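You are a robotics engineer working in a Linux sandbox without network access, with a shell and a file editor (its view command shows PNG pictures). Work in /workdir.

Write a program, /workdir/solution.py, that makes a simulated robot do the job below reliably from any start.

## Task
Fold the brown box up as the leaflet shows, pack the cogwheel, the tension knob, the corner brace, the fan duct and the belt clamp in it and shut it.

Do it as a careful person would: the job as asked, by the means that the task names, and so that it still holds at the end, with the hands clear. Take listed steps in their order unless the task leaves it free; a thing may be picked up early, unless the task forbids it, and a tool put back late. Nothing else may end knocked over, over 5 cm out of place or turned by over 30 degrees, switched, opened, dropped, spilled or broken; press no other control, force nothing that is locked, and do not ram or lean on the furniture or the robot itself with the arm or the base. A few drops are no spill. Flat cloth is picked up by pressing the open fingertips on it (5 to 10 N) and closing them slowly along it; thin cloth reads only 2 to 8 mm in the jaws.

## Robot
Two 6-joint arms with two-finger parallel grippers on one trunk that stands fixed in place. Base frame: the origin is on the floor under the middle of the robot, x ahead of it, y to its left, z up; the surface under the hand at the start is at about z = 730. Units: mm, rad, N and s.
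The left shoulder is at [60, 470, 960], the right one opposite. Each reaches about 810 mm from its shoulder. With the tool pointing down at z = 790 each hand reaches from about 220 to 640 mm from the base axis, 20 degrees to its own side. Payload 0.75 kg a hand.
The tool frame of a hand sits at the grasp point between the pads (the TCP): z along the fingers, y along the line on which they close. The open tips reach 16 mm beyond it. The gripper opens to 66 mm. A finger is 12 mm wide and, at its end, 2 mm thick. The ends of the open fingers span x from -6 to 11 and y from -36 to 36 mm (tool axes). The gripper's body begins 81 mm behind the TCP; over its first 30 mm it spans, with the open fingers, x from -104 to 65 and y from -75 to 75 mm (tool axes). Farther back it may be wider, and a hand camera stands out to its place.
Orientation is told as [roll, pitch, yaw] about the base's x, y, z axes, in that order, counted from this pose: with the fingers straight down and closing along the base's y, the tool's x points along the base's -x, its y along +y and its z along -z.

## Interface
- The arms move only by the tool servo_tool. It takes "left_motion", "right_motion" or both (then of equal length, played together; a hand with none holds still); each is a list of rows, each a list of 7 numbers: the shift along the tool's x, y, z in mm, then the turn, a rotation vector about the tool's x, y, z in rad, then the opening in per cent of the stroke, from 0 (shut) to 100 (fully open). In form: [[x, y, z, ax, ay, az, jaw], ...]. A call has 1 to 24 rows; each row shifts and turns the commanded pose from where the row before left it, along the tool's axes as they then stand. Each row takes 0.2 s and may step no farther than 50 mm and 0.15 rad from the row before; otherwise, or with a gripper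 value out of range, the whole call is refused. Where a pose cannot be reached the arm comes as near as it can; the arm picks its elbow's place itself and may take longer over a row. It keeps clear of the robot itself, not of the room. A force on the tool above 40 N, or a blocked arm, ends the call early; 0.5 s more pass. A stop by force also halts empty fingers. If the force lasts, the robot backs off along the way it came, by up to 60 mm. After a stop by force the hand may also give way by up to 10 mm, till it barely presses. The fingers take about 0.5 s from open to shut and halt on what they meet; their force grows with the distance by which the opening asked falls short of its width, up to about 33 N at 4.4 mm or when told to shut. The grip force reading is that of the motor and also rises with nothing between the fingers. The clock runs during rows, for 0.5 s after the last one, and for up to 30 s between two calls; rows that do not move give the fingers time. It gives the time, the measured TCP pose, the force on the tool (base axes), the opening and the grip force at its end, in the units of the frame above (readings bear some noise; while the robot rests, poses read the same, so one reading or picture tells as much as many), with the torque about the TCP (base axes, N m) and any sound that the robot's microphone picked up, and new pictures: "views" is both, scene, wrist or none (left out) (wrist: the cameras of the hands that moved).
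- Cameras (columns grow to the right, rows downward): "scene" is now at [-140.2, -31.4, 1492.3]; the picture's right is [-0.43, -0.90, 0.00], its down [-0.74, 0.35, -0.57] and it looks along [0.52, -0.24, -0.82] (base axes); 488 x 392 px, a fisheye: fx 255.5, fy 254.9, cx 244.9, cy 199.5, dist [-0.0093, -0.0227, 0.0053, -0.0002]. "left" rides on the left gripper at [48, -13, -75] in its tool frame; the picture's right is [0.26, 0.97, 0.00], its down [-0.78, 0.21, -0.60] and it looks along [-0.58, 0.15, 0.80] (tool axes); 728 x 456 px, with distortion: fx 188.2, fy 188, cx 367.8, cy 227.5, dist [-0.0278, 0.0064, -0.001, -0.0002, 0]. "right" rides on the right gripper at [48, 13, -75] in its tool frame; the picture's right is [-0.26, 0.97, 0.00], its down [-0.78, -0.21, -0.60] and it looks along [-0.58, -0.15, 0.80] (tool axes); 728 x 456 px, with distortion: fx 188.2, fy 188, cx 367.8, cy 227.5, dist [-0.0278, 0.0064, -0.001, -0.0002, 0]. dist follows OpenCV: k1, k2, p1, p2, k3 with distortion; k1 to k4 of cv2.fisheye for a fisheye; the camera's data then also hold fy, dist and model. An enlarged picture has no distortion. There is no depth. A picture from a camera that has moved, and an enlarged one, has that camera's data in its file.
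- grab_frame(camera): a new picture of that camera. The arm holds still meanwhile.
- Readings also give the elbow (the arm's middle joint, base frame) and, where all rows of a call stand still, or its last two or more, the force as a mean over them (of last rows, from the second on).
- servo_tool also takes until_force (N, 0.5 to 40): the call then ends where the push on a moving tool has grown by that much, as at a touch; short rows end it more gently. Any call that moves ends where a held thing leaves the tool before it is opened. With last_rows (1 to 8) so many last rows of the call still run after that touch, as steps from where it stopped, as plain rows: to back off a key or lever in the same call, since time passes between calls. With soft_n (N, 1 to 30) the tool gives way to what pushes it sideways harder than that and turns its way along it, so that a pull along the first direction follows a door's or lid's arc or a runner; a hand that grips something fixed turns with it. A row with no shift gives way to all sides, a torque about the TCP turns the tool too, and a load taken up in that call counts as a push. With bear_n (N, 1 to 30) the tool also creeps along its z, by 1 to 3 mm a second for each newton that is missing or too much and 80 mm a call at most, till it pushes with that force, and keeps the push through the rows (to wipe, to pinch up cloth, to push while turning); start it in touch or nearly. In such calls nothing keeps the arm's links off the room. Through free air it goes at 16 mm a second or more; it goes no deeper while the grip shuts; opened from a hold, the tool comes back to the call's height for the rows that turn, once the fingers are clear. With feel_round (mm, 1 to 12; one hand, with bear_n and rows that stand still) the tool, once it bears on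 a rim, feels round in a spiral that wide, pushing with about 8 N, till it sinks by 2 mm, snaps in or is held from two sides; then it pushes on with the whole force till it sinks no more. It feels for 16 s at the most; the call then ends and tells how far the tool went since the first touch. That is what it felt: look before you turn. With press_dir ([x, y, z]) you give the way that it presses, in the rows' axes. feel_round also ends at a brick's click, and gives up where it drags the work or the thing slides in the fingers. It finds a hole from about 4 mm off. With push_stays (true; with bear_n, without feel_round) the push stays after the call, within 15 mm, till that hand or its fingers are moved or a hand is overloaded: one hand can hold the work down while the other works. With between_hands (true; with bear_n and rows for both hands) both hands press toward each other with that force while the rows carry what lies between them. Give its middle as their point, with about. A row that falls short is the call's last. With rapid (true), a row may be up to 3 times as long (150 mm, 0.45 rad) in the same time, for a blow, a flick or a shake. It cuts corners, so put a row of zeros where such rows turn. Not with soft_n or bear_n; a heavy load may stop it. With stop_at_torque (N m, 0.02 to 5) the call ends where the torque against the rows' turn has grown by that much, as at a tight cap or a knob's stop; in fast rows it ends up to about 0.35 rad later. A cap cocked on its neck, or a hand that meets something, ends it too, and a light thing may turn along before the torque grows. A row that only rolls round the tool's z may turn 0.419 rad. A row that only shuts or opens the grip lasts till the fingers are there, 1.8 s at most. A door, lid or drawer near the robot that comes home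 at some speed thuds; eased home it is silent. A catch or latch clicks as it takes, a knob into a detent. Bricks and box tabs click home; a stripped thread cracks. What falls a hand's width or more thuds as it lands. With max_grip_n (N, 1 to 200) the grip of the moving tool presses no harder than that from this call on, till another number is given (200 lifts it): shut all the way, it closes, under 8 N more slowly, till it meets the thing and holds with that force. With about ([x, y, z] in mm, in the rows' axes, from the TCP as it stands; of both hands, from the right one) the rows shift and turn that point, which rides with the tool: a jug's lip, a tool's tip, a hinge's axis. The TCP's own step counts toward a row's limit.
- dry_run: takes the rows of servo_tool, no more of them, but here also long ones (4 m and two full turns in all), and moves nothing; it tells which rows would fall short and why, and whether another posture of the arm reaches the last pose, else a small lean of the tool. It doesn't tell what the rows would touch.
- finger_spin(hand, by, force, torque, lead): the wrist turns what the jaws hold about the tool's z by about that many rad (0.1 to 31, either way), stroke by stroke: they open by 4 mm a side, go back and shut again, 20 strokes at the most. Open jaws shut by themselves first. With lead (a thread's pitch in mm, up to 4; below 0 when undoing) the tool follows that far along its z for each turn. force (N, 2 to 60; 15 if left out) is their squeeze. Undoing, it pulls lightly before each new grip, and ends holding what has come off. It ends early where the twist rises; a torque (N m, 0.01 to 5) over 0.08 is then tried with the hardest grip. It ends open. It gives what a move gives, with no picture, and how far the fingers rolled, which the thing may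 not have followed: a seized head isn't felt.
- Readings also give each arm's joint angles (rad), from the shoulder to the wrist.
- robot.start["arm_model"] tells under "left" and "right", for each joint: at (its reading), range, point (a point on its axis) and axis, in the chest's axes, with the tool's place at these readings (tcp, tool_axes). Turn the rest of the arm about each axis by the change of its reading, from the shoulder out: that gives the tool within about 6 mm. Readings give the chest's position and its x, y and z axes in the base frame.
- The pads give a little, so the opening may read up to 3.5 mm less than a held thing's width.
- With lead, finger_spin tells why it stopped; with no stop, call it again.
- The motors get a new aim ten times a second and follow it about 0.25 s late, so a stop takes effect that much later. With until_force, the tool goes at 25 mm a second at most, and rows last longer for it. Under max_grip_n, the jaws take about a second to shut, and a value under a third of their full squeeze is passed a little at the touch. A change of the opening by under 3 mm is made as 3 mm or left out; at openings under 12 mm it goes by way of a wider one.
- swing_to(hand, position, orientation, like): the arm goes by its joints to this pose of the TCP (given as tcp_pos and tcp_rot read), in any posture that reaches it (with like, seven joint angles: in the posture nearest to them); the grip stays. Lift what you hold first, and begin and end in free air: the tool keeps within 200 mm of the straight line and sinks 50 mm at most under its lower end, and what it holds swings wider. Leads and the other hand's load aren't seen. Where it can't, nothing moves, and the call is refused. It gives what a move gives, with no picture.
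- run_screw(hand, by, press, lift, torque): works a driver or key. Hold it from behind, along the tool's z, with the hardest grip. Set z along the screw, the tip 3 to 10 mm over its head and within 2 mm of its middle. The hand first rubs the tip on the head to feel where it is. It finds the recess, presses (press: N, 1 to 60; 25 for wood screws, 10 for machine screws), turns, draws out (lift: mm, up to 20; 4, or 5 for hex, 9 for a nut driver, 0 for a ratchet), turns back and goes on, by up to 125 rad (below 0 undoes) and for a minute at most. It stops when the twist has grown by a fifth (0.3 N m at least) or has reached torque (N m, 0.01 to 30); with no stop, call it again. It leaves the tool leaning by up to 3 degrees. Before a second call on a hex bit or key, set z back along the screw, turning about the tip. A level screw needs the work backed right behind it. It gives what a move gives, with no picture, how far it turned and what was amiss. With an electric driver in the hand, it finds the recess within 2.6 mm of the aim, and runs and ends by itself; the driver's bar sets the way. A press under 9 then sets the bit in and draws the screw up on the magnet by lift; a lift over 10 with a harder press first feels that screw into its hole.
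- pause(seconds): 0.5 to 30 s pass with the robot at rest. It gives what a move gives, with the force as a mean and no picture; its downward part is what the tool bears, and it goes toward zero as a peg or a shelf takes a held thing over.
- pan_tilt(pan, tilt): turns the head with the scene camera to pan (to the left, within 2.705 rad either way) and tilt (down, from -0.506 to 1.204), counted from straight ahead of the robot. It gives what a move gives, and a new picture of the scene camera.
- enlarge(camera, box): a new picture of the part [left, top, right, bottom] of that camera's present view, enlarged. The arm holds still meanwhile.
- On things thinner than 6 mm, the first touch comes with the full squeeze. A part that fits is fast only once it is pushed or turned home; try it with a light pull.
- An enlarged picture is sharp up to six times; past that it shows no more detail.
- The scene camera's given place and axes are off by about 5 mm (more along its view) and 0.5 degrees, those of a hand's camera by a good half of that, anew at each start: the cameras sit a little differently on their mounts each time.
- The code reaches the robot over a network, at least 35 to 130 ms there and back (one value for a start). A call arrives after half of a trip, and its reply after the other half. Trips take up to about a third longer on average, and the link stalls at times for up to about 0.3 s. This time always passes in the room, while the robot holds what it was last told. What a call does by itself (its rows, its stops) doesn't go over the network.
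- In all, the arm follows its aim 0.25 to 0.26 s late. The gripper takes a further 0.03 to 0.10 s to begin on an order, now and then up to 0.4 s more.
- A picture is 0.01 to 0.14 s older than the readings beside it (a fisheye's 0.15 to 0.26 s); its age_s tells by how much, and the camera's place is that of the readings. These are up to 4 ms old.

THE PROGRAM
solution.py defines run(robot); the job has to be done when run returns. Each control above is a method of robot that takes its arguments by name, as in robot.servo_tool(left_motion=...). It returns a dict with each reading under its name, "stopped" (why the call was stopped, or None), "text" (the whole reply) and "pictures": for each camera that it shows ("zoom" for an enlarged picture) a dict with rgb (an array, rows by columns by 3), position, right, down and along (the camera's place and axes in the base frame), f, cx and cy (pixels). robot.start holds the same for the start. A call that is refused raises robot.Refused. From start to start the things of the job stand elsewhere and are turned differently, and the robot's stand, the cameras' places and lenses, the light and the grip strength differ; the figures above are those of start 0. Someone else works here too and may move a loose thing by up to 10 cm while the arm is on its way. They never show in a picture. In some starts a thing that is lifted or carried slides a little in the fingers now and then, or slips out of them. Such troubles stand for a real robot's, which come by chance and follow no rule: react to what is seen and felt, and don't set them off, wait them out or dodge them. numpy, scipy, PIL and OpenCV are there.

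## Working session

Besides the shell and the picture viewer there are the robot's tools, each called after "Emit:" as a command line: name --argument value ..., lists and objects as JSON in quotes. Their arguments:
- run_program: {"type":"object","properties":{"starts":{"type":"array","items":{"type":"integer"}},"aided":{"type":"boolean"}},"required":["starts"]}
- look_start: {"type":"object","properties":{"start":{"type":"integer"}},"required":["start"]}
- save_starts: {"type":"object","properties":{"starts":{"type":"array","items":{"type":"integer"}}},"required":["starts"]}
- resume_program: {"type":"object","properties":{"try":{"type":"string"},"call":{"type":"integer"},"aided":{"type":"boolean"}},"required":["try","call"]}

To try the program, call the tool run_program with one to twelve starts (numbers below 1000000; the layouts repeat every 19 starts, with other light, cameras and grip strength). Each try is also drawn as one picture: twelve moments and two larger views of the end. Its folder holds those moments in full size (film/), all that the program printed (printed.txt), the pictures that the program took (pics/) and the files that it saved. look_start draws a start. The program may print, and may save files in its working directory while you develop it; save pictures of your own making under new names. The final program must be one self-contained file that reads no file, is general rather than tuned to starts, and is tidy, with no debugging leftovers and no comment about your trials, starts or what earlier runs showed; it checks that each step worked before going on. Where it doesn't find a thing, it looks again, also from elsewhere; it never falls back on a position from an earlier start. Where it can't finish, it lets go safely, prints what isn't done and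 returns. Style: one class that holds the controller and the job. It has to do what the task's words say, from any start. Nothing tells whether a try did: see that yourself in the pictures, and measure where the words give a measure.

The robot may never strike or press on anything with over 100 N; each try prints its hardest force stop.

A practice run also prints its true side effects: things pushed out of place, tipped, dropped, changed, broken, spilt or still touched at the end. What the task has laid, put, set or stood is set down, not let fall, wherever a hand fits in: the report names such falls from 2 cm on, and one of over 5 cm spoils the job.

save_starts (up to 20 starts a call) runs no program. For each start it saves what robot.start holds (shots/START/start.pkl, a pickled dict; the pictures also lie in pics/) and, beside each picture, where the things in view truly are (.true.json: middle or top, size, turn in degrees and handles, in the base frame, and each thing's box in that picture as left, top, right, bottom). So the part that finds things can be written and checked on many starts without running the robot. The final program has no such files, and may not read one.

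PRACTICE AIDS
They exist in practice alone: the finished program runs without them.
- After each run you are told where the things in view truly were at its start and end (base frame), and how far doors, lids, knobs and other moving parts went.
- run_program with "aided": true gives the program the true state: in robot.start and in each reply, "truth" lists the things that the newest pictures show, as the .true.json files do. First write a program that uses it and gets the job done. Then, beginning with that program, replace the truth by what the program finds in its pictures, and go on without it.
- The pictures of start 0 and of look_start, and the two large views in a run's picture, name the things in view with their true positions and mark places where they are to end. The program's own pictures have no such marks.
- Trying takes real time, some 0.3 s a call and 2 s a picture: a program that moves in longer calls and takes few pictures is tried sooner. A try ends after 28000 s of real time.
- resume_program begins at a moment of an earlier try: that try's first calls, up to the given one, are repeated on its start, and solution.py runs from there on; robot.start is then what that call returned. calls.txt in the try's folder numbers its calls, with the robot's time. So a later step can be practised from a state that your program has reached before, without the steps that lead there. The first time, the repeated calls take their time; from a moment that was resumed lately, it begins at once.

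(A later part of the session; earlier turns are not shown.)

Emit:
run_program --starts '[22,23,28,27,20,30,31,32]' --aided true

```text
start 22: the program ran to its end; ended at 2650 s after 1075 calls; force stops 4, the hardest at 55 N; side effects: none; picture: runs/084_start22/film.png
truly, at the start (base frame, mm): brown box middle [299.0, -277.0, 731.0], turned 172.0 degrees; cogwheel middle [518.0, 119.0, 738.0], turned -20.0 degrees; brown box inside top [299.0, -279.0, 733.0], turned 172.0 degrees; tension knob middle [384.0, -2.0, 738.0], turned -79.0 degrees; corner brace middle [455.0, -47.0, 739.0], turned -99.0 degrees; fan duct middle [273.0, 85.0, 738.0], turned 72.0 degrees; belt clamp middle [398.0, 106.0, 738.0], turned -98.0 degrees; brown box left front ear middle [421.0, -186.0, 731.0], turned to -0.0 degrees (shut 90.0, open 0.0); brown box front wall middle [313.0, -174.0, 731.0], turned to -0.0 degrees (shut 90.0, open 0.0); brown box wall top middle [316.0, -148.0, 731.0], turned to -0.0 degrees (shut 90.0, open 0.0); brown box left side middle [407.0, -292.0, 731.0], turned to 0.0 degrees (shut 90.0, open 0.0); brown box inner wall middle [320.0, -123.0, 731.0], turned to -0.0 degrees (shut 90.0, open 0.0); brown box right front ear middle [205.0, -157.0, 731.0], turned to -0.0 degrees (shut 90.0, open 0.0); brown box right side middle [191.0, -262.0, 731.0], turned to -0.0 degrees (shut 90.0, open 0.0); bed spacer middle [340.0, 275.0, 738.0], turned -90.0 degrees; top bearing middle [275.0, 260.0, 735.0], turned -90.0 degrees
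truly, at the end (base frame, mm): brown box middle [297.0, -27.0, 731.0], turned 169.0 degrees; cogwheel middle [245.0, -47.0, 741.0], turned -12.0 degrees; brown box inside top [297.0, -29.0, 733.0], turned 169.0 degrees; tension knob middle [339.0, -71.0, 741.0], turned 131.0 degrees; corner brace middle [262.0, 16.0, 742.0], turned 71.0 degrees; fan duct middle [300.0, -32.0, 741.0], turned 76.0 degrees; belt clamp middle [358.0, -14.0, 741.0], turned -16.0 degrees; brown box wall top middle [312.0, 50.0, 777.0], turned to 90.2 degrees (shut 90.0, open 0.0); brown box left front ear middle [369.0, 38.0, 754.0], turned to 89.6 degrees (shut 90.0, open 0.0); brown box inner wall middle [311.0, 46.0, 754.0], turned to 88.9 degrees (shut 90.0, open 0.0); brown box front wall middle [313.0, 53.0, 754.0], turned to 89.4 degrees (shut 90.0, open 0.0); brown box lid flap middle [283.0, -97.0, 922.0], turned to 66.3 degrees (shut 90.0, open 0.0); brown box left side middle [382.0, -44.0, 754.0], turned to 89.5 degrees (shut 90.0, open 0.0); brown box left lid wing middle [361.0, -123.0, 842.0], turned to 91.8 degrees (shut 90.0, open 0.0); brown box lid middle [278.0, -125.0, 842.0], turned to 48.0 degrees (shut 90.0, open 0.0); brown box right front ear middle [255.0, 61.0, 754.0], turned to 89.6 degrees (shut 90.0, open 0.0)
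truly, parts that move: brown box left front ear turns from 90 (shut) to 0 (open) degrees: -0 at the start, -6.7 to 151.7 on the way, 89.6 at the end; brown box front wall turns from 90 (shut) to 0 (open) degrees: -0 at the start, -0.1 to 91.8 on the way, 89.4 at the end; brown box wall top turns from 90 (shut) to 0 (open) degrees: -0 at the start, -0 to 93.9 on the way, 90.2 at the end; brown box left side turns from 90 (shut) to 0 (open) degrees: 0 at the start, 0 to 139.1 on the way, 89.5 at the end; brown box inner wall turns from 90 (shut) to 0 (open) degrees: -0 at the start, -0.1 to 108 on the way, 88.9 at the end; brown box right front ear turns from 90 (shut) to 0 (open) degrees: -0 at the start, -21.4 to 145.6 on the way, 89.6 at the end; brown box right side turns from 90 (shut) to 0 (open) degrees: -0 at the start, -0 to 145.5 on the way, 90.1 at the end; brown box back wall turns from 90 (shut) to 0 (open) degrees: -0 at the start, -1.2 to 90.6 on the way, 46.6 at the end

start 23: the program ran to its end; ended at 2330 s after 968 calls; force stops 2, the hardest at 43 N; side effects: none; picture: runs/084_start23/film.png
truly, at the start (base frame, mm): brown box middle [350.0, -141.0, 731.0], turned 165.0 degrees; cogwheel middle [459.0, 105.0, 738.0], turned 20.0 degrees; brown box inside top [350.0, -142.0, 733.0], turned 165.0 degrees; tension knob middle [385.0, 124.0, 738.0], turned 110.0 degrees; corner brace middle [350.0, 237.0, 739.0], turned -96.0 degrees; fan duct middle [529.0, 185.0, 738.0], turned -88.0 degrees; belt clamp middle [307.0, 127.0, 738.0], turned -105.0 degrees; brown box front wall middle [377.0, -40.0, 731.0], turned to -0.0 degrees (shut 90.0, open 0.0); brown box right side middle [245.0, -113.0, 731.0], turned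 to -0.0 degrees (shut 90.0, open 0.0); brown box wall top middle [384.0, -15.0, 731.0], turned to -0.0 degrees (shut 90.0, open 0.0); bed spacer middle [390.0, 325.0, 738.0], turned -90.0 degrees; brown box right front ear middle [272.0, -10.0, 731.0], turned to -0.0 degrees (shut 90.0, open 0.0); brown box inner wall middle [390.0, 10.0, 731.0], turned to -0.0 degrees (shut 90.0, open 0.0); brown box left side middle [456.0, -169.0, 731.0], turned to 0.0 degrees (shut 90.0, open 0.0); top bearing middle [325.0, 310.0, 735.0], turned -90.0 degrees; brown box back wall middle [324.0, -242.0, 731.0], turned to -0.0 degrees (shut 90.0, open 0.0)
truly, at the end (base frame, mm): brown box middle [342.0, 1.0, 731.0], turned 178.0 degrees; brown box inside top [342.0, -1.0, 733.0], turned 178.0 degrees; bed plate middle [315.0, 395.0, 734.0], turned -94.0 degrees; hand knob middle [265.0, 310.0, 739.0], turned -90.0 degrees; bed arm middle [482.0, 374.0, 744.0], turned -88.0 degrees; top bridge middle [270.0, 560.0, 738.0], turned -88.0 degrees; lift base middle [410.0, 560.0, 755.0], turned -90.0 degrees; stepper driver middle [335.0, -635.0, 742.0], turned -81.0 degrees; stepper driver middle [275.0, -635.0, 742.0], turned -82.0 degrees; stepper driver middle [335.0, -690.0, 742.0], turned -94.0 degrees; brown box wall top middle [344.0, 79.0, 776.0], turned to 93.2 degrees (shut 90.0, open 0.0); stepper driver middle [275.0, -690.0, 742.0], turned -86.0 degrees; brown box front wall middle [344.0, 82.0, 754.0], turned to 89.4 degrees (shut 90.0, open 0.0); lift leaflet middle [689.0, 490.0, 863.0], turned -90.0 degrees; lift motor middle [405.0, 705.0, 760.0], turned -85.0 degrees; brown box back wall middle [340.0, -82.0, 754.0], turned to 87.3 degrees (shut 90.0, open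 0.0)
truly, parts that move: brown box front wall turns from 90 (shut) to 0 (open) degrees: -0 at the start, -0.1 to 91.7 on the way, 89.4 at the end; brown box right side turns from 90 (shut) to 0 (open) degrees: -0 at the start, -0 to 143.4 on the way, 90 at the end; brown box wall top turns from 90 (shut) to 0 (open) degrees: -0 at the start, -0 to 97.7 on the way, 93.2 at the end; brown box right front ear turns from 90 (shut) to 0 (open) degrees: -0 at the start, -15.3 to 144.6 on the way, 89.6 at the end; brown box inner wall turns from 90 (shut) to 0 (open) degrees: -0 at the start, -0 to 108 on the way, 85.9 at the end; brown box left side turns from 90 (shut) to 0 (open) degrees: 0 at the start, 0 to 138.9 on the way, 90.2 at the end; brown box back wall turns from 90 (shut) to 0 (open) degrees: -0 at the start, -1.1 to 87.3 on the way, 87.3 at the end; brown box lid flap turns from 90 (shut) to 0 (open) degrees: 0 at the start, 0 to 123.7 on the way, 84.7 at the end

start 28: the program ran to its end; ended at 2392 s after 947 calls; force stops 1, the hardest at 42 N; side effects: none; picture: runs/084_start28/film.png
truly, at the start (base frame, mm): brown box middle [380.0, -225.0, 731.0], turned -164.0 degrees; cogwheel middle [407.0, 48.0, 738.0], turned 83.0 degrees; brown box inside top [380.0, -227.0, 733.0], turned -164.0 degrees; tension knob middle [579.0, 140.0, 738.0], turned -173.0 degrees; corner brace middle [535.0, 10.0, 739.0], turned 16.0 degrees; fan duct middle [561.0, 239.0, 738.0], turned 144.0 degrees; belt clamp middle [295.0, 61.0, 738.0], turned -101.0 degrees; brown box inner wall middle [336.0, -76.0, 731.0], turned to -0.0 degrees (shut 90.0, open 0.0); brown box wall top middle [343.0, -100.0, 731.0], turned to -0.0 degrees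 (shut 90.0, open 0.0); hand knob middle [315.0, 310.0, 739.0], turned -90.0 degrees; brown box front wall middle [350.0, -125.0, 731.0], turned to -0.0 degrees (shut 90.0, open 0.0); brown box left front ear middle [454.0, -92.0, 731.0], turned to -0.0 degrees (shut 90.0, open 0.0); top bearing middle [375.0, 310.0, 735.0], turned -90.0 degrees; brown box right side middle [275.0, -256.0, 731.0], turned to 0.0 degrees (shut 90.0, open 0.0); brown box back wall middle [409.0, -325.0, 731.0], turned to -0.0 degrees (shut 90.0, open 0.0); bed spacer middle [440.0, 325.0, 738.0], turned -90.0 degrees
truly, at the end (base frame, mm): brown box middle [331.0, -4.0, 731.0], turned 180.0 degrees; brown box inside top [331.0, -5.0, 733.0], turned 180.0 degrees; bed plate middle [365.0, 395.0, 734.0], turned -94.0 degrees; hand knob middle [315.0, 310.0, 739.0], turned -90.0 degrees; top bridge middle [320.0, 560.0, 738.0], turned -88.0 degrees; lift base middle [460.0, 560.0, 755.0], turned -90.0 degrees; bed arm middle [532.0, 374.0, 744.0], turned -88.0 degrees; stepper driver middle [325.0, -635.0, 742.0], turned -82.0 degrees; stepper driver middle [385.0, -635.0, 742.0], turned -81.0 degrees; stepper driver middle [325.0, -690.0, 742.0], turned -86.0 degrees; brown box wall top middle [331.0, 75.0, 776.0], turned to 94.0 degrees (shut 90.0, open 0.0); stepper driver middle [385.0, -690.0, 742.0], turned -94.0 degrees; brown box back wall middle [331.0, -86.0, 754.0], turned to 87.3 degrees (shut 90.0, open 0.0); brown box front wall middle [331.0, 78.0, 754.0], turned to 89.4 degrees (shut 90.0, open 0.0); brown box right back ear middle [270.0, -82.0, 754.0], turned to 89.4 degrees (shut 90.0, open 0.0); brown box left back ear middle [392.0, -82.0, 754.0], turned to 89.4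 degrees (shut 90.0, open 0.0)
truly, parts that move: brown box inner wall turns from 90 (shut) to 0 (open) degrees: -0 at the start, -0 to 107.6 on the way, 85.1 at the end; brown box wall top turns from 90 (shut) to 0 (open) degrees: -0 at the start, -0 to 98.1 on the way, 94 at the end; brown box front wall turns from 90 (shut) to 0 (open) degrees: -0 at the start, -0.1 to 91.7 on the way, 89.4 at the end; brown box left front ear turns from 90 (shut) to 0 (open) degrees: -0 at the start, -6.7 to 152.4 on the way, 89.6 at the end; brown box right side turns from 90 (shut) to 0 (open) degrees: 0 at the start, 0 to 149 on the way, 90.6 at the end; brown box back wall turns from 90 (shut) to 0 (open) degrees: -0 at the start, -1 to 90.6 on the way, 87.3 at the end; brown box right back ear turns from 90 (shut) to 0 (open) degrees: 0 at the start, -31.7 to 152.6 on the way, 89.4 at the end; brown box right lid wing turns from 90 (shut) to 0 (open) degrees: 0 at the start, 0 to 150.3 on the way, 88.5 at the end

start 27: the program ran to its end; ended at 2951 s after 1268 calls; force stops 0; side effects: none; picture: runs/084_start27/film.png
truly, at the start (base frame, mm): brown box middle [318.0, -180.0, 731.0], turned 157.0 degrees; cogwheel middle [344.0, 192.0, 738.0], turned -134.0 degrees; brown box inside top [317.0, -182.0, 733.0], turned 157.0 degrees; tension knob middle [521.0, -59.0, 738.0], turned -169.0 degrees; corner brace middle [507.0, 0.0, 739.0], turned 3.0 degrees; fan duct middle [342.0, 64.0, 738.0], turned 27.0 degrees; belt clamp middle [566.0, 43.0, 738.0], turned 131.0 degrees; bed spacer middle [340.0, 275.0, 738.0], turned -90.0 degrees; brown box left side middle [418.0, -223.0, 731.0], turned to 0.0 degrees (shut 90.0, open 0.0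); top bearing middle [275.0, 260.0, 735.0], turned -90.0 degrees; brown box back wall middle [277.0, -276.0, 731.0], turned to -0.0 degrees (shut 90.0, open 0.0); brown box inner wall middle [378.0, -37.0, 731.0], turned to -0.0 degrees (shut 90.0, open 0.0); brown box left back ear middle [377.0, -318.0, 731.0], turned to 0.0 degrees (shut 90.0, open 0.0); bed arm middle [432.0, 324.0, 744.0], turned -88.0 degrees; bed spacer middle [340.0, 325.0, 738.0], turned -90.0 degrees; brown box front wall middle [358.0, -84.0, 731.0], turned to -0.0 degrees (shut 90.0, open 0.0)
truly, at the end (base frame, mm): brown box middle [329.0, -6.0, 731.0], turned -180.0 degrees; cogwheel middle [344.0, 192.0, 738.0], turned -134.0 degrees; brown box inside top [329.0, -8.0, 733.0], turned -180.0 degrees; tension knob middle [421.0, 218.0, 738.0], turned -157.0 degrees; corner brace middle [498.0, 232.0, 739.0], turned 81.0 degrees; fan duct middle [272.0, -39.0, 741.0], turned 89.0 degrees; belt clamp middle [376.0, -40.0, 741.0], turned 180.0 degrees; brown box right back ear middle [268.0, -89.0, 754.0], turned to 80.1 degrees (shut 90.0, open 0.0); brown box right side middle [242.0, -6.0, 754.0], turned to 89.6 degrees (shut 90.0, open 0.0); brown box back wall middle [330.0, -109.0, 739.0], turned to 18.2 degrees (shut 90.0, open 0.0); brown box wall top middle [329.0, 73.0, 777.0], turned to 79.9 degrees (shut 90.0, open 0.0); brown box right front ear middle [271.0, 72.0, 754.0], turned to 89.6 degrees (shut 90.0, open 0.0); brown box right lid wing middle [249.0, -179.0, 811.0], turned to 95.5 degrees (shut 90.0, open 0.0); brown box inner wall middle [329.0, 69.0, 756.0], turned to 99.0 degrees (shut 90.0, open 0.0); brown box left back ear middle [391.0, -86.0, 755.0], turned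 to 85.2 degrees (shut 90.0, open 0.0); brown box front wall middle [329.0, 76.0, 754.0], turned to 89.5 degrees (shut 90.0, open 0.0)
truly, parts that move: brown box left side turns from 90 (shut) to 0 (open) degrees: 0 at the start, 0 to 138.6 on the way, 88.6 at the end; brown box back wall turns from 90 (shut) to 0 (open) degrees: -0 at the start, -0.8 to 19.3 on the way, 18.2 at the end; brown box inner wall turns from 90 (shut) to 0 (open) degrees: -0 at the start, -0 to 107 on the way, 99 at the end; brown box left back ear turns from 90 (shut) to 0 (open) degrees: 0 at the start, -6 to 154.2 on the way, 85.2 at the end; brown box front wall turns from 90 (shut) to 0 (open) degrees: -0 at the start, -0.1 to 91.3 on the way, 89.5 at the end; brown box left lid wing turns from 90 (shut) to 0 (open) degrees: 0 at the start, 0 to 157.6 on the way, 90 at the end; brown box wall top turns from 90 (shut) to 0 (open) degrees: -0 at the start, -0 to 97.4 on the way, 79.9 at the end; brown box lid turns from 90 (shut) to 0 (open) degrees: -0 at the start, -0.7 to 64.1 on the way, 22.9 at the end

start 20: the program ran to its end; ended at 2351 s after 998 calls; force stops 2, the hardest at 47 N; side effects: none; picture: runs/084_start20/film.png
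truly, at the start (base frame, mm): brown box middle [323.0, -155.0, 731.0], turned -174.0 degrees; cogwheel middle [411.0, 16.0, 738.0], turned 160.0 degrees; brown box inside top [324.0, -157.0, 733.0], turned -174.0 degrees; tension knob middle [499.0, 68.0, 738.0], turned 29.0 degrees; corner brace middle [321.0, 162.0, 739.0], turned -71.0 degrees; fan duct middle [498.0, -4.0, 738.0], turned -153.0 degrees; belt clamp middle [409.0, 111.0, 738.0], turned 2.0 degrees; brown box back wall middle [335.0, -259.0, 731.0], turned to -0.0 degrees (shut 90.0, open 0.0); brown box left back ear middle [443.0, -246.0, 731.0], turned to 0.0 degrees (shut 90.0, open 0.0); brown box left side middle [432.0, -143.0, 731.0], turned to 0.0 degrees (shut 90.0, open 0.0); brown box lid middle [346.0, -357.0, 731.0], turned to -0.0 degrees (shut 90.0, open 0.0); brown box right back ear middle [227.0, -270.0, 731.0], turned to 0.0 degrees (shut 90.0, open 0.0); brown box right side middle [215.0, -167.0, 731.0], turned to -0.0 degrees (shut 90.0, open 0.0); brown box left lid wing middle [445.0, -349.0, 731.0], turned to 0.0 degrees (shut 90.0, open 0.0); brown box front wall middle [312.0, -52.0, 731.0], turned to -0.0 degrees (shut 90.0, open 0.0); brown box inner wall middle [306.0, -1.0, 731.0], turned to -0.0 degrees (shut 90.0, open 0.0)
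truly, at the end (base frame, mm): brown box middle [334.0, -12.0, 731.0], turned 180.0 degrees; cogwheel middle [482.0, 200.0, 738.0], turned 143.0 degrees; brown box inside top [334.0, -13.0, 733.0], turned 180.0 degrees; tension knob middle [384.0, -43.0, 741.0], turned 50.0 degrees; corner brace middle [291.0, -48.0, 742.0], turned -90.0 degrees; fan duct middle [386.0, 14.0, 758.0], turned -88.0 degrees; belt clamp middle [384.0, 16.0, 741.0], turned 0.0 degrees; brown box wall top middle [334.0, 67.0, 776.0], turned to 93.8 degrees (shut 90.0, open 0.0); brown box left side middle [421.0, -12.0, 754.0], turned to 89.6 degrees (shut 90.0, open 0.0); brown box left front ear middle [392.0, 67.0, 754.0], turned to 89.6 degrees (shut 90.0, open 0.0); brown box inner wall middle [334.0, 63.0, 754.0], turned to 85.3 degrees (shut 90.0, open 0.0); brown box front wall middle [334.0, 70.0, 754.0], turned to 89.4 degrees (shut 90.0, open 0.0); brown box left back ear middle [395.0, -91.0, 754.0], turned to 88.2 degrees (shut 90.0, open 0.0); brown box right front ear middle [276.0, 67.0, 754.0], turned to 89.6 degrees (shut 90.0, open 0.0); brown box right side middle [248.0, -12.0, 754.0], turned to 89.7 degrees (shut 90.0, open 0.0); brown box back wall middle [334.0, -113.0, 743.0], turned to 29.5 degrees (shut 90.0, open 0.0)
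truly, parts that move: brown box back wall turns from 90 (shut) to 0 (open) degrees: -0 at the start, -1.2 to 29.5 on the way, 29.5 at the end; brown box left back ear turns from 90 (shut) to 0 (open) degrees: 0 at the start, -3.3 to 154.2 on the way, 88.2 at the end; brown box left side turns from 90 (shut) to 0 (open) degrees: 0 at the start, 0 to 136.8 on the way, 89.6 at the end; brown box lid turns from 90 (shut) to 0 (open) degrees: -0 at the start, -0.6 to 11.2 on the way, 2.8 at the end; brown box right back ear turns from 90 (shut) to 0 (open) degrees: 0 at the start, -27.6 to 152.5 on the way, 88.9 at the end; brown box right side turns from 90 (shut) to 0 (open) degrees: -0 at the start, -0 to 147.5 on the way, 89.7 at the end; brown box left lid wing turns from 90 (shut) to 0 (open) degrees: 0 at the start, 0 to 158.5 on the way, 89.9 at the end; brown box front wall turns from 90 (shut) to 0 (open) degrees: -0 at the start, -0.1 to 90.9 on the way, 89.4 at the end

start 30: the program ran to its end; ended at 2267 s after 956 calls; force stops 0; side effects: none; picture: runs/084_start30/film.png
truly, at the start (base frame, mm): brown box middle [351.0, -156.0, 731.0], turned 172.0 degrees; cogwheel middle [500.0, 231.0, 738.0], turned -151.0 degrees; brown box inside top [351.0, -157.0, 733.0], turned 172.0 degrees; tension knob middle [248.0, 56.0, 738.0], turned -107.0 degrees; corner brace middle [581.0, 122.0, 739.0], turned 138.0 degrees; fan duct middle [370.0, 88.0, 738.0], turned 46.0 degrees; belt clamp middle [500.0, 161.0, 738.0], turned -88.0 degrees; brown box right front ear middle [257.0, -35.0, 731.0], turned to -0.0 degrees (shut 90.0, open 0.0); brown box front wall middle [365.0, -52.0, 731.0], turned to -0.0 degrees (shut 90.0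, open 0.0); brown box right side middle [243.0, -141.0, 731.0], turned to -0.0 degrees (shut 90.0, open 0.0); brown box wall top middle [368.0, -27.0, 731.0], turned to -0.0 degrees (shut 90.0, open 0.0); brown box inner wall middle [372.0, -1.0, 731.0], turned to -0.0 degrees (shut 90.0, open 0.0); brown box right back ear middle [229.0, -244.0, 731.0], turned to 0.0 degrees (shut 90.0, open 0.0); brown box left front ear middle [473.0, -64.0, 731.0], turned to -0.0 degrees (shut 90.0, open 0.0); brown box back wall middle [337.0, -259.0, 731.0], turned to -0.0 degrees (shut 90.0, open 0.0); brown box left side middle [459.0, -170.0, 731.0], turned to 0.0 degrees (shut 90.0, open 0.0)
truly, at the end (base frame, mm): brown box middle [339.0, -1.0, 731.0], turned 179.0 degrees; brown box inside top [339.0, -3.0, 733.0], turned 179.0 degrees; bed plate middle [315.0, 445.0, 734.0], turned -94.0 degrees; hand knob middle [265.0, 360.0, 739.0], turned -90.0 degrees; bed arm middle [482.0, 424.0, 744.0], turned -88.0 degrees; stepper driver middle [335.0, -585.0, 742.0], turned -81.0 degrees; stepper driver middle [275.0, -585.0, 742.0], turned -82.0 degrees; top bridge middle [270.0, 610.0, 738.0], turned -88.0 degrees; lift base middle [410.0, 610.0, 755.0], turned -90.0 degrees; stepper driver middle [335.0, -640.0, 742.0], turned -94.0 degrees; stepper driver middle [275.0, -640.0, 742.0], turned -86.0 degrees; control board middle [445.0, -645.0, 742.0], turned -90.0 degrees; brown box wall top middle [340.0, 78.0, 776.0], turned to 92.6 degrees (shut 90.0, open 0.0); stepper driver middle [335.0, -695.0, 742.0], turned -94.0 degrees; brown box back wall middle [337.0, -84.0, 754.0], turned to 87.2 degrees (shut 90.0, open 0.0); stepper driver middle [275.0, -695.0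, 742.0], turned -86.0 degrees
truly, parts that move: brown box right front ear turns from 90 (shut) to 0 (open) degrees: -0 at the start, -27.9 to 143.9 on the way, 89.6 at the end; brown box front wall turns from 90 (shut) to 0 (open) degrees: -0 at the start, -0.1 to 91.6 on the way, 89.4 at the end; brown box right side turns from 90 (shut) to 0 (open) degrees: -0 at the start, -0 to 148.2 on the way, 90 at the end; brown box wall top turns from 90 (shut) to 0 (open) degrees: -0 at the start, -0 to 98 on the way, 92.6 at the end; brown box inner wall turns from 90 (shut) to 0 (open) degrees: -0 at the start, -0.2 to 108.5 on the way, 86.5 at the end; brown box right back ear turns from 90 (shut) to 0 (open) degrees: 0 at the start, -28.3 to 149.3 on the way, 89.5 at the end; brown box left front ear turns from 90 (shut) to 0 (open) degrees: -0 at the start, -12.1 to 153.3 on the way, 89.6 at the end; brown box back wall turns from 90 (shut) to 0 (open) degrees: -0 at the start, -1.4 to 90.6 on the way, 87.2 at the end

start 31: the program ran to its end; ended at 2157 s after 885 calls; force stops 3, the hardest at 57 N; side effects: none; picture: runs/084_start31/film.png
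truly, at the start (base frame, mm): brown box middle [316.0, -167.0, 731.0], turned 164.0 degrees; cogwheel middle [430.0, 77.0, 738.0], turned 86.0 degrees; brown box inside top [315.0, -168.0, 733.0], turned 164.0 degrees; tension knob middle [253.0, 250.0, 738.0], turned 25.0 degrees; corner brace middle [298.0, 82.0, 739.0], turned 137.0 degrees; fan duct middle [549.0, 121.0, 738.0], turned -92.0 degrees; belt clamp middle [339.0, 258.0, 738.0], turned 40.0 degrees; brown box front wall middle [345.0, -66.0, 731.0], turned to -0.0 degrees (shut 90.0, open 0.0); brown box wall top middle [352.0, -42.0, 731.0], turned to -0.0 degrees (shut 90.0, open 0.0); brown box inner wall middle [359.0, -17.0, 731.0], turned to -0.0 degrees (shut 90.0, open 0.0); brown box left front ear middle [450.0, -94.0, 731.0], turned to -0.0 degrees (shut 90.0, open 0.0); brown box right front ear middle [240.0, -34.0, 731.0], turned to -0.0 degrees (shut 90.0, open 0.0); brown box left side middle [420.0, -197.0, 731.0], turned to 0.0 degrees (shut 90.0, open 0.0); brown box right side middle [211.0, -136.0, 731.0], turned to -0.0 degrees (shut 90.0, open 0.0); brown box back wall middle [287.0, -267.0, 731.0], turned to -0.0 degrees (shut 90.0, open 0.0); bed spacer middle [390.0, 375.0, 738.0], turned -90.0 degrees
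truly, at the end (base frame, mm): brown box middle [333.0, -4.0, 731.0], turned -180.0 degrees; brown box inside top [333.0, -6.0, 733.0], turned -180.0 degrees; hand knob middle [265.0, 360.0, 739.0], turned -90.0 degrees; bed plate middle [315.0, 445.0, 734.0], turned -94.0 degrees; bed arm middle [482.0, 424.0, 744.0], turned -88.0 degrees; stepper driver middle [335.0, -585.0, 742.0], turned -81.0 degrees; stepper driver middle [275.0, -585.0, 742.0], turned -82.0 degrees; top bridge middle [270.0, 610.0, 738.0], turned -88.0 degrees; lift base middle [410.0, 610.0, 755.0], turned -90.0 degrees; stepper driver middle [335.0, -640.0, 742.0], turned -94.0 degrees; stepper driver middle [275.0, -640.0, 742.0], turned -86.0 degrees; control board middle [445.0, -645.0, 742.0], turned -90.0 degrees; brown box wall top middle [333.0, 74.0, 776.0], turned to 92.7 degrees (shut 90.0, open 0.0); stepper driver middle [335.0, -695.0, 742.0], turned -94.0 degrees; stepper driver middle [275.0, -695.0, 742.0], turned -86.0 degrees; brown box back wall middle [333.0, -87.0, 754.0], turned to 87.3 degrees (shut 90.0, open 0.0)
truly, parts that move: brown box front wall turns from 90 (shut) to 0 (open) degrees: -0 at the start, -0.1 to 91.7 on the way, 89.4 at the end; brown box wall top turns from 90 (shut) to 0 (open) degrees: -0 at the start, -0 to 93 on the way, 92.7 at the end; brown box inner wall turns from 90 (shut) to 0 (open) degrees: -0 at the start, -0 to 106.3 on the way, 86.4 at the end; brown box left front ear turns from 90 (shut) to 0 (open) degrees: -0 at the start, -12 to 153 on the way, 89.6 at the end; brown box right front ear turns from 90 (shut) to 0 (open) degrees: -0 at the start, -15 to 148 on the way, 89.6 at the end; brown box left side turns from 90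 (shut) to 0 (open) degrees: 0 at the start, 0 to 141.8 on the way, 89.8 at the end; brown box right side turns from 90 (shut) to 0 (open) degrees: -0 at the start, -0 to 143.3 on the way, 89.5 at the end; brown box back wall turns from 90 (shut) to 0 (open) degrees: -0 at the start, -0.8 to 90.6 on the way, 87.3 at the end

start 32: the program ran to its end; ended at 2317 s after 1021 calls; force stops 4, the hardest at 46 N; side effects: none; picture: runs/084_start32/film.png
truly, at the start (base frame, mm): brown box middle [322.0, -258.0, 731.0], turned 178.0 degrees; cogwheel middle [554.0, -8.0, 738.0], turned -63.0 degrees; brown box inside top [322.0, -260.0, 733.0], turned 178.0 degrees; tension knob middle [479.0, -78.0, 738.0], turned -48.0 degrees; corner brace middle [273.0, 19.0, 739.0], turned 77.0 degrees; fan duct middle [431.0, 52.0, 738.0], turned -5.0 degrees; belt clamp middle [350.0, 6.0, 738.0], turned -32.0 degrees; brown box left back ear middle [426.0, -366.0, 731.0], turned to 0.0 degrees (shut 90.0, open 0.0); brown box left side middle [431.0, -262.0, 731.0], turned to 0.0 degrees (shut 90.0, open 0.0); brown box left lid wing middle [413.0, -468.0, 731.0], turned to 0.0 degrees (shut 90.0, open 0.0); brown box back wall middle [318.0, -362.0, 731.0], turned to -0.0 degrees (shut 90.0, open 0.0); box leaflet middle [666.0, -302.0, 863.0], turned -78.0 degrees; brown box lid middle [314.0, -461.0, 731.0], turned to -0.0 degrees (shut 90.0, open 0.0); brown box inner wall middle [328.0, -103.0, 731.0], turned to -0.0 degrees (shut 90.0, open 0.0); bed spacer middle [340.0, 225.0, 738.0], turned -90.0 degrees; top bearing middle [275.0, 210.0, 735.0], turned -90.0 degrees
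truly, at the end (base frame, mm): brown box middle [331.0, -29.0, 731.0], turned -176.0 degrees; cogwheel middle [341.0, 156.0, 738.0], turned -32.0 degrees; brown box inside top [331.0, -30.0, 733.0], turned -176.0 degrees; tension knob middle [380.0, -52.0, 741.0], turned 70.0 degrees; corner brace middle [426.0, 197.0, 739.0], turned 59.0 degrees; fan duct middle [504.0, 176.0, 738.0], turned -31.0 degrees; belt clamp middle [287.0, -66.0, 741.0], turned 3.0 degrees; brown box right side middle [245.0, -35.0, 754.0], turned to 89.5 degrees (shut 90.0, open 0.0); brown box right back ear middle [276.0, -114.0, 754.0], turned to 84.1 degrees (shut 90.0, open 0.0); brown box back wall middle [338.0, -129.0, 744.0], turned to 32.0 degrees (shut 90.0, open 0.0); brown box wall top middle [326.0, 50.0, 776.0], turned to 92.9 degrees (shut 90.0, open 0.0); brown box right front ear middle [268.0, 46.0, 754.0], turned to 89.6 degrees (shut 90.0, open 0.0); brown box inner wall middle [326.0, 46.0, 754.0], turned to 86.2 degrees (shut 90.0, open 0.0); brown box left back ear middle [398.0, -102.0, 754.0], turned to 89.9 degrees (shut 90.0, open 0.0); brown box front wall middle [325.0, 53.0, 754.0], turned to 89.4 degrees (shut 90.0, open 0.0); brown box right lid wing middle [262.0, -213.0, 811.0], turned to 90.1 degrees (shut 90.0, open 0.0)
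truly, parts that move: brown box left back ear turns from 90 (shut) to 0 (open) degrees: 0 at the start, -23.2 to 153.2 on the way, 89.9 at the end; brown box left side turns from 90 (shut) to 0 (open) degrees: 0 at the start, 0 to 146 on the way, 89.7 at the end; brown box left lid wing turns from 90 (shut) to 0 (open) degrees: 0 at the start, 0 to 150 on the way, 88.9 at the end; brown box back wall turns from 90 (shut) to 0 (open) degrees: -0 at the start, -1.3 to 32.6 on the way, 32 at the end; brown box lid turns from 90 (shut) to 0 (open) degrees: -0 at the start, -0.8 to 7.1 on the way, -0.8 at the end; brown box inner wall turns from 90 (shut) to 0 (open) degrees: -0 at the start, -0.2 to 107 on the way, 86.2 at the end; brown box wall top turns from 90 (shut) to 0 (open) degrees: -0 at the start, -0 to 93.1 on the way, 92.9 at the end; brown box lid flap turns from 90 (shut) to 0 (open) degrees: 0 at the start, 0 to 123.2 on the way, 72.8 at the end
```

```bash
cd /workdir; ls; cat lg; wc -l src/*.py
```

```text
R.pkl
__pycache__
a1.py
a10.py
a11.py
a12.py
a13.py
a2.py
a3.py
a4.py
a5.py
a6.py
a7.py
a8.py
a9.py
b1.py
c1.py
c2.py
c3.py
c4.py
calfit.pkl
d1.py
d10.py
d11.py
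d12.py
d13.py
d14.py
d2.py
d3.py
d4.py
d5.py
d6.py
d7.py
d8.py
d9.py
lay.py
lg
m2.py
m3.py
m4.py
m5.py
m6.py
mk.sh
mk2.sh
mock0.py
mock1.py
old
pics
plot.py
pr
runs
sheet.py
shots
solution.py
src
start0
t2.py
t5.py
tools.py
v
vw.py
#!/usr/bin/env python3
# usage: lg RUN [from_step [to_step]] : compact log
import sys,glob,re,os
for d in sorted(glob.glob(f'/workdir/runs/{sys.argv[1]}*')):
    a=int(sys.argv[2]) if len(sys.argv)>2 else 0; b=int(sys.argv[3]) if len(sys.argv)>3 else 99
    f=d+'/log.txt' if os.path.exists(d+'/log.txt') else d+'/printed.txt'; k=a; out=''
    for l in open(f):
        l=l.rstrip(); m=re.match(r'== (\d+)',l)
        if m: k=int(m[1])
        if a<=k<=b:
            l=re.sub(r'^\d+ t\d+ [a-z ]+[+-]? ','',l) ; l=re.sub(r'(servo_tool )?stopped in row \d+ | \(the readings.*|the force on the tool passed its limit at| stopped in row.*from','',l)
            out+=('\n' if m or l.startswith('     ') else ' ')+l.strip()
    print('#####',os.path.basename(d),out)
    53 src/base.py
   205 src/ctl.py
    67 src/dev.py
   104 src/dev2.py
    28 src/e1.py
    40 src/e2.py
    69 src/find.py
    53 src/fit0.py
   152 src/fold.py
   334 src/head.py
   122 src/job.py
    20 src/lev.py
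    83 src/lid.py
    51 src/look.py
    85 src/match.py
   178 src/parts.py
   169 src/roll.py
   189 src/see.py
    33 src/vis.py
    19 src/x1.py
     9 src/x10.py
     5 src/x11.py
     9 src/x12.py
     8 src/x13.py
    35 src/x14.py
    17 src/x15.py
    12 src/x16.py
    33 src/x17.py
     5 src/x18.py
    14 src/x19.py
    21 src/x2.py
     8 src/x20.py
     3 src/x21.py
     4 src/x22.py
     7 src/x23.py
     4 src/x24.py
     2 src/x25.py
    11 src/x26.py
    10 src/x27.py
     6 src/x28.py
     8 src/x29.py
    23 src/x3.py
    10 src/x30.py
    26 src/x31.py
    21 src/x4.py
    18 src/x5.py
    28 src/x6.py
    17 src/x7.py
     7 src/x8.py
     8 src/x9.py
    33 src/y1.py
  2476 total
```

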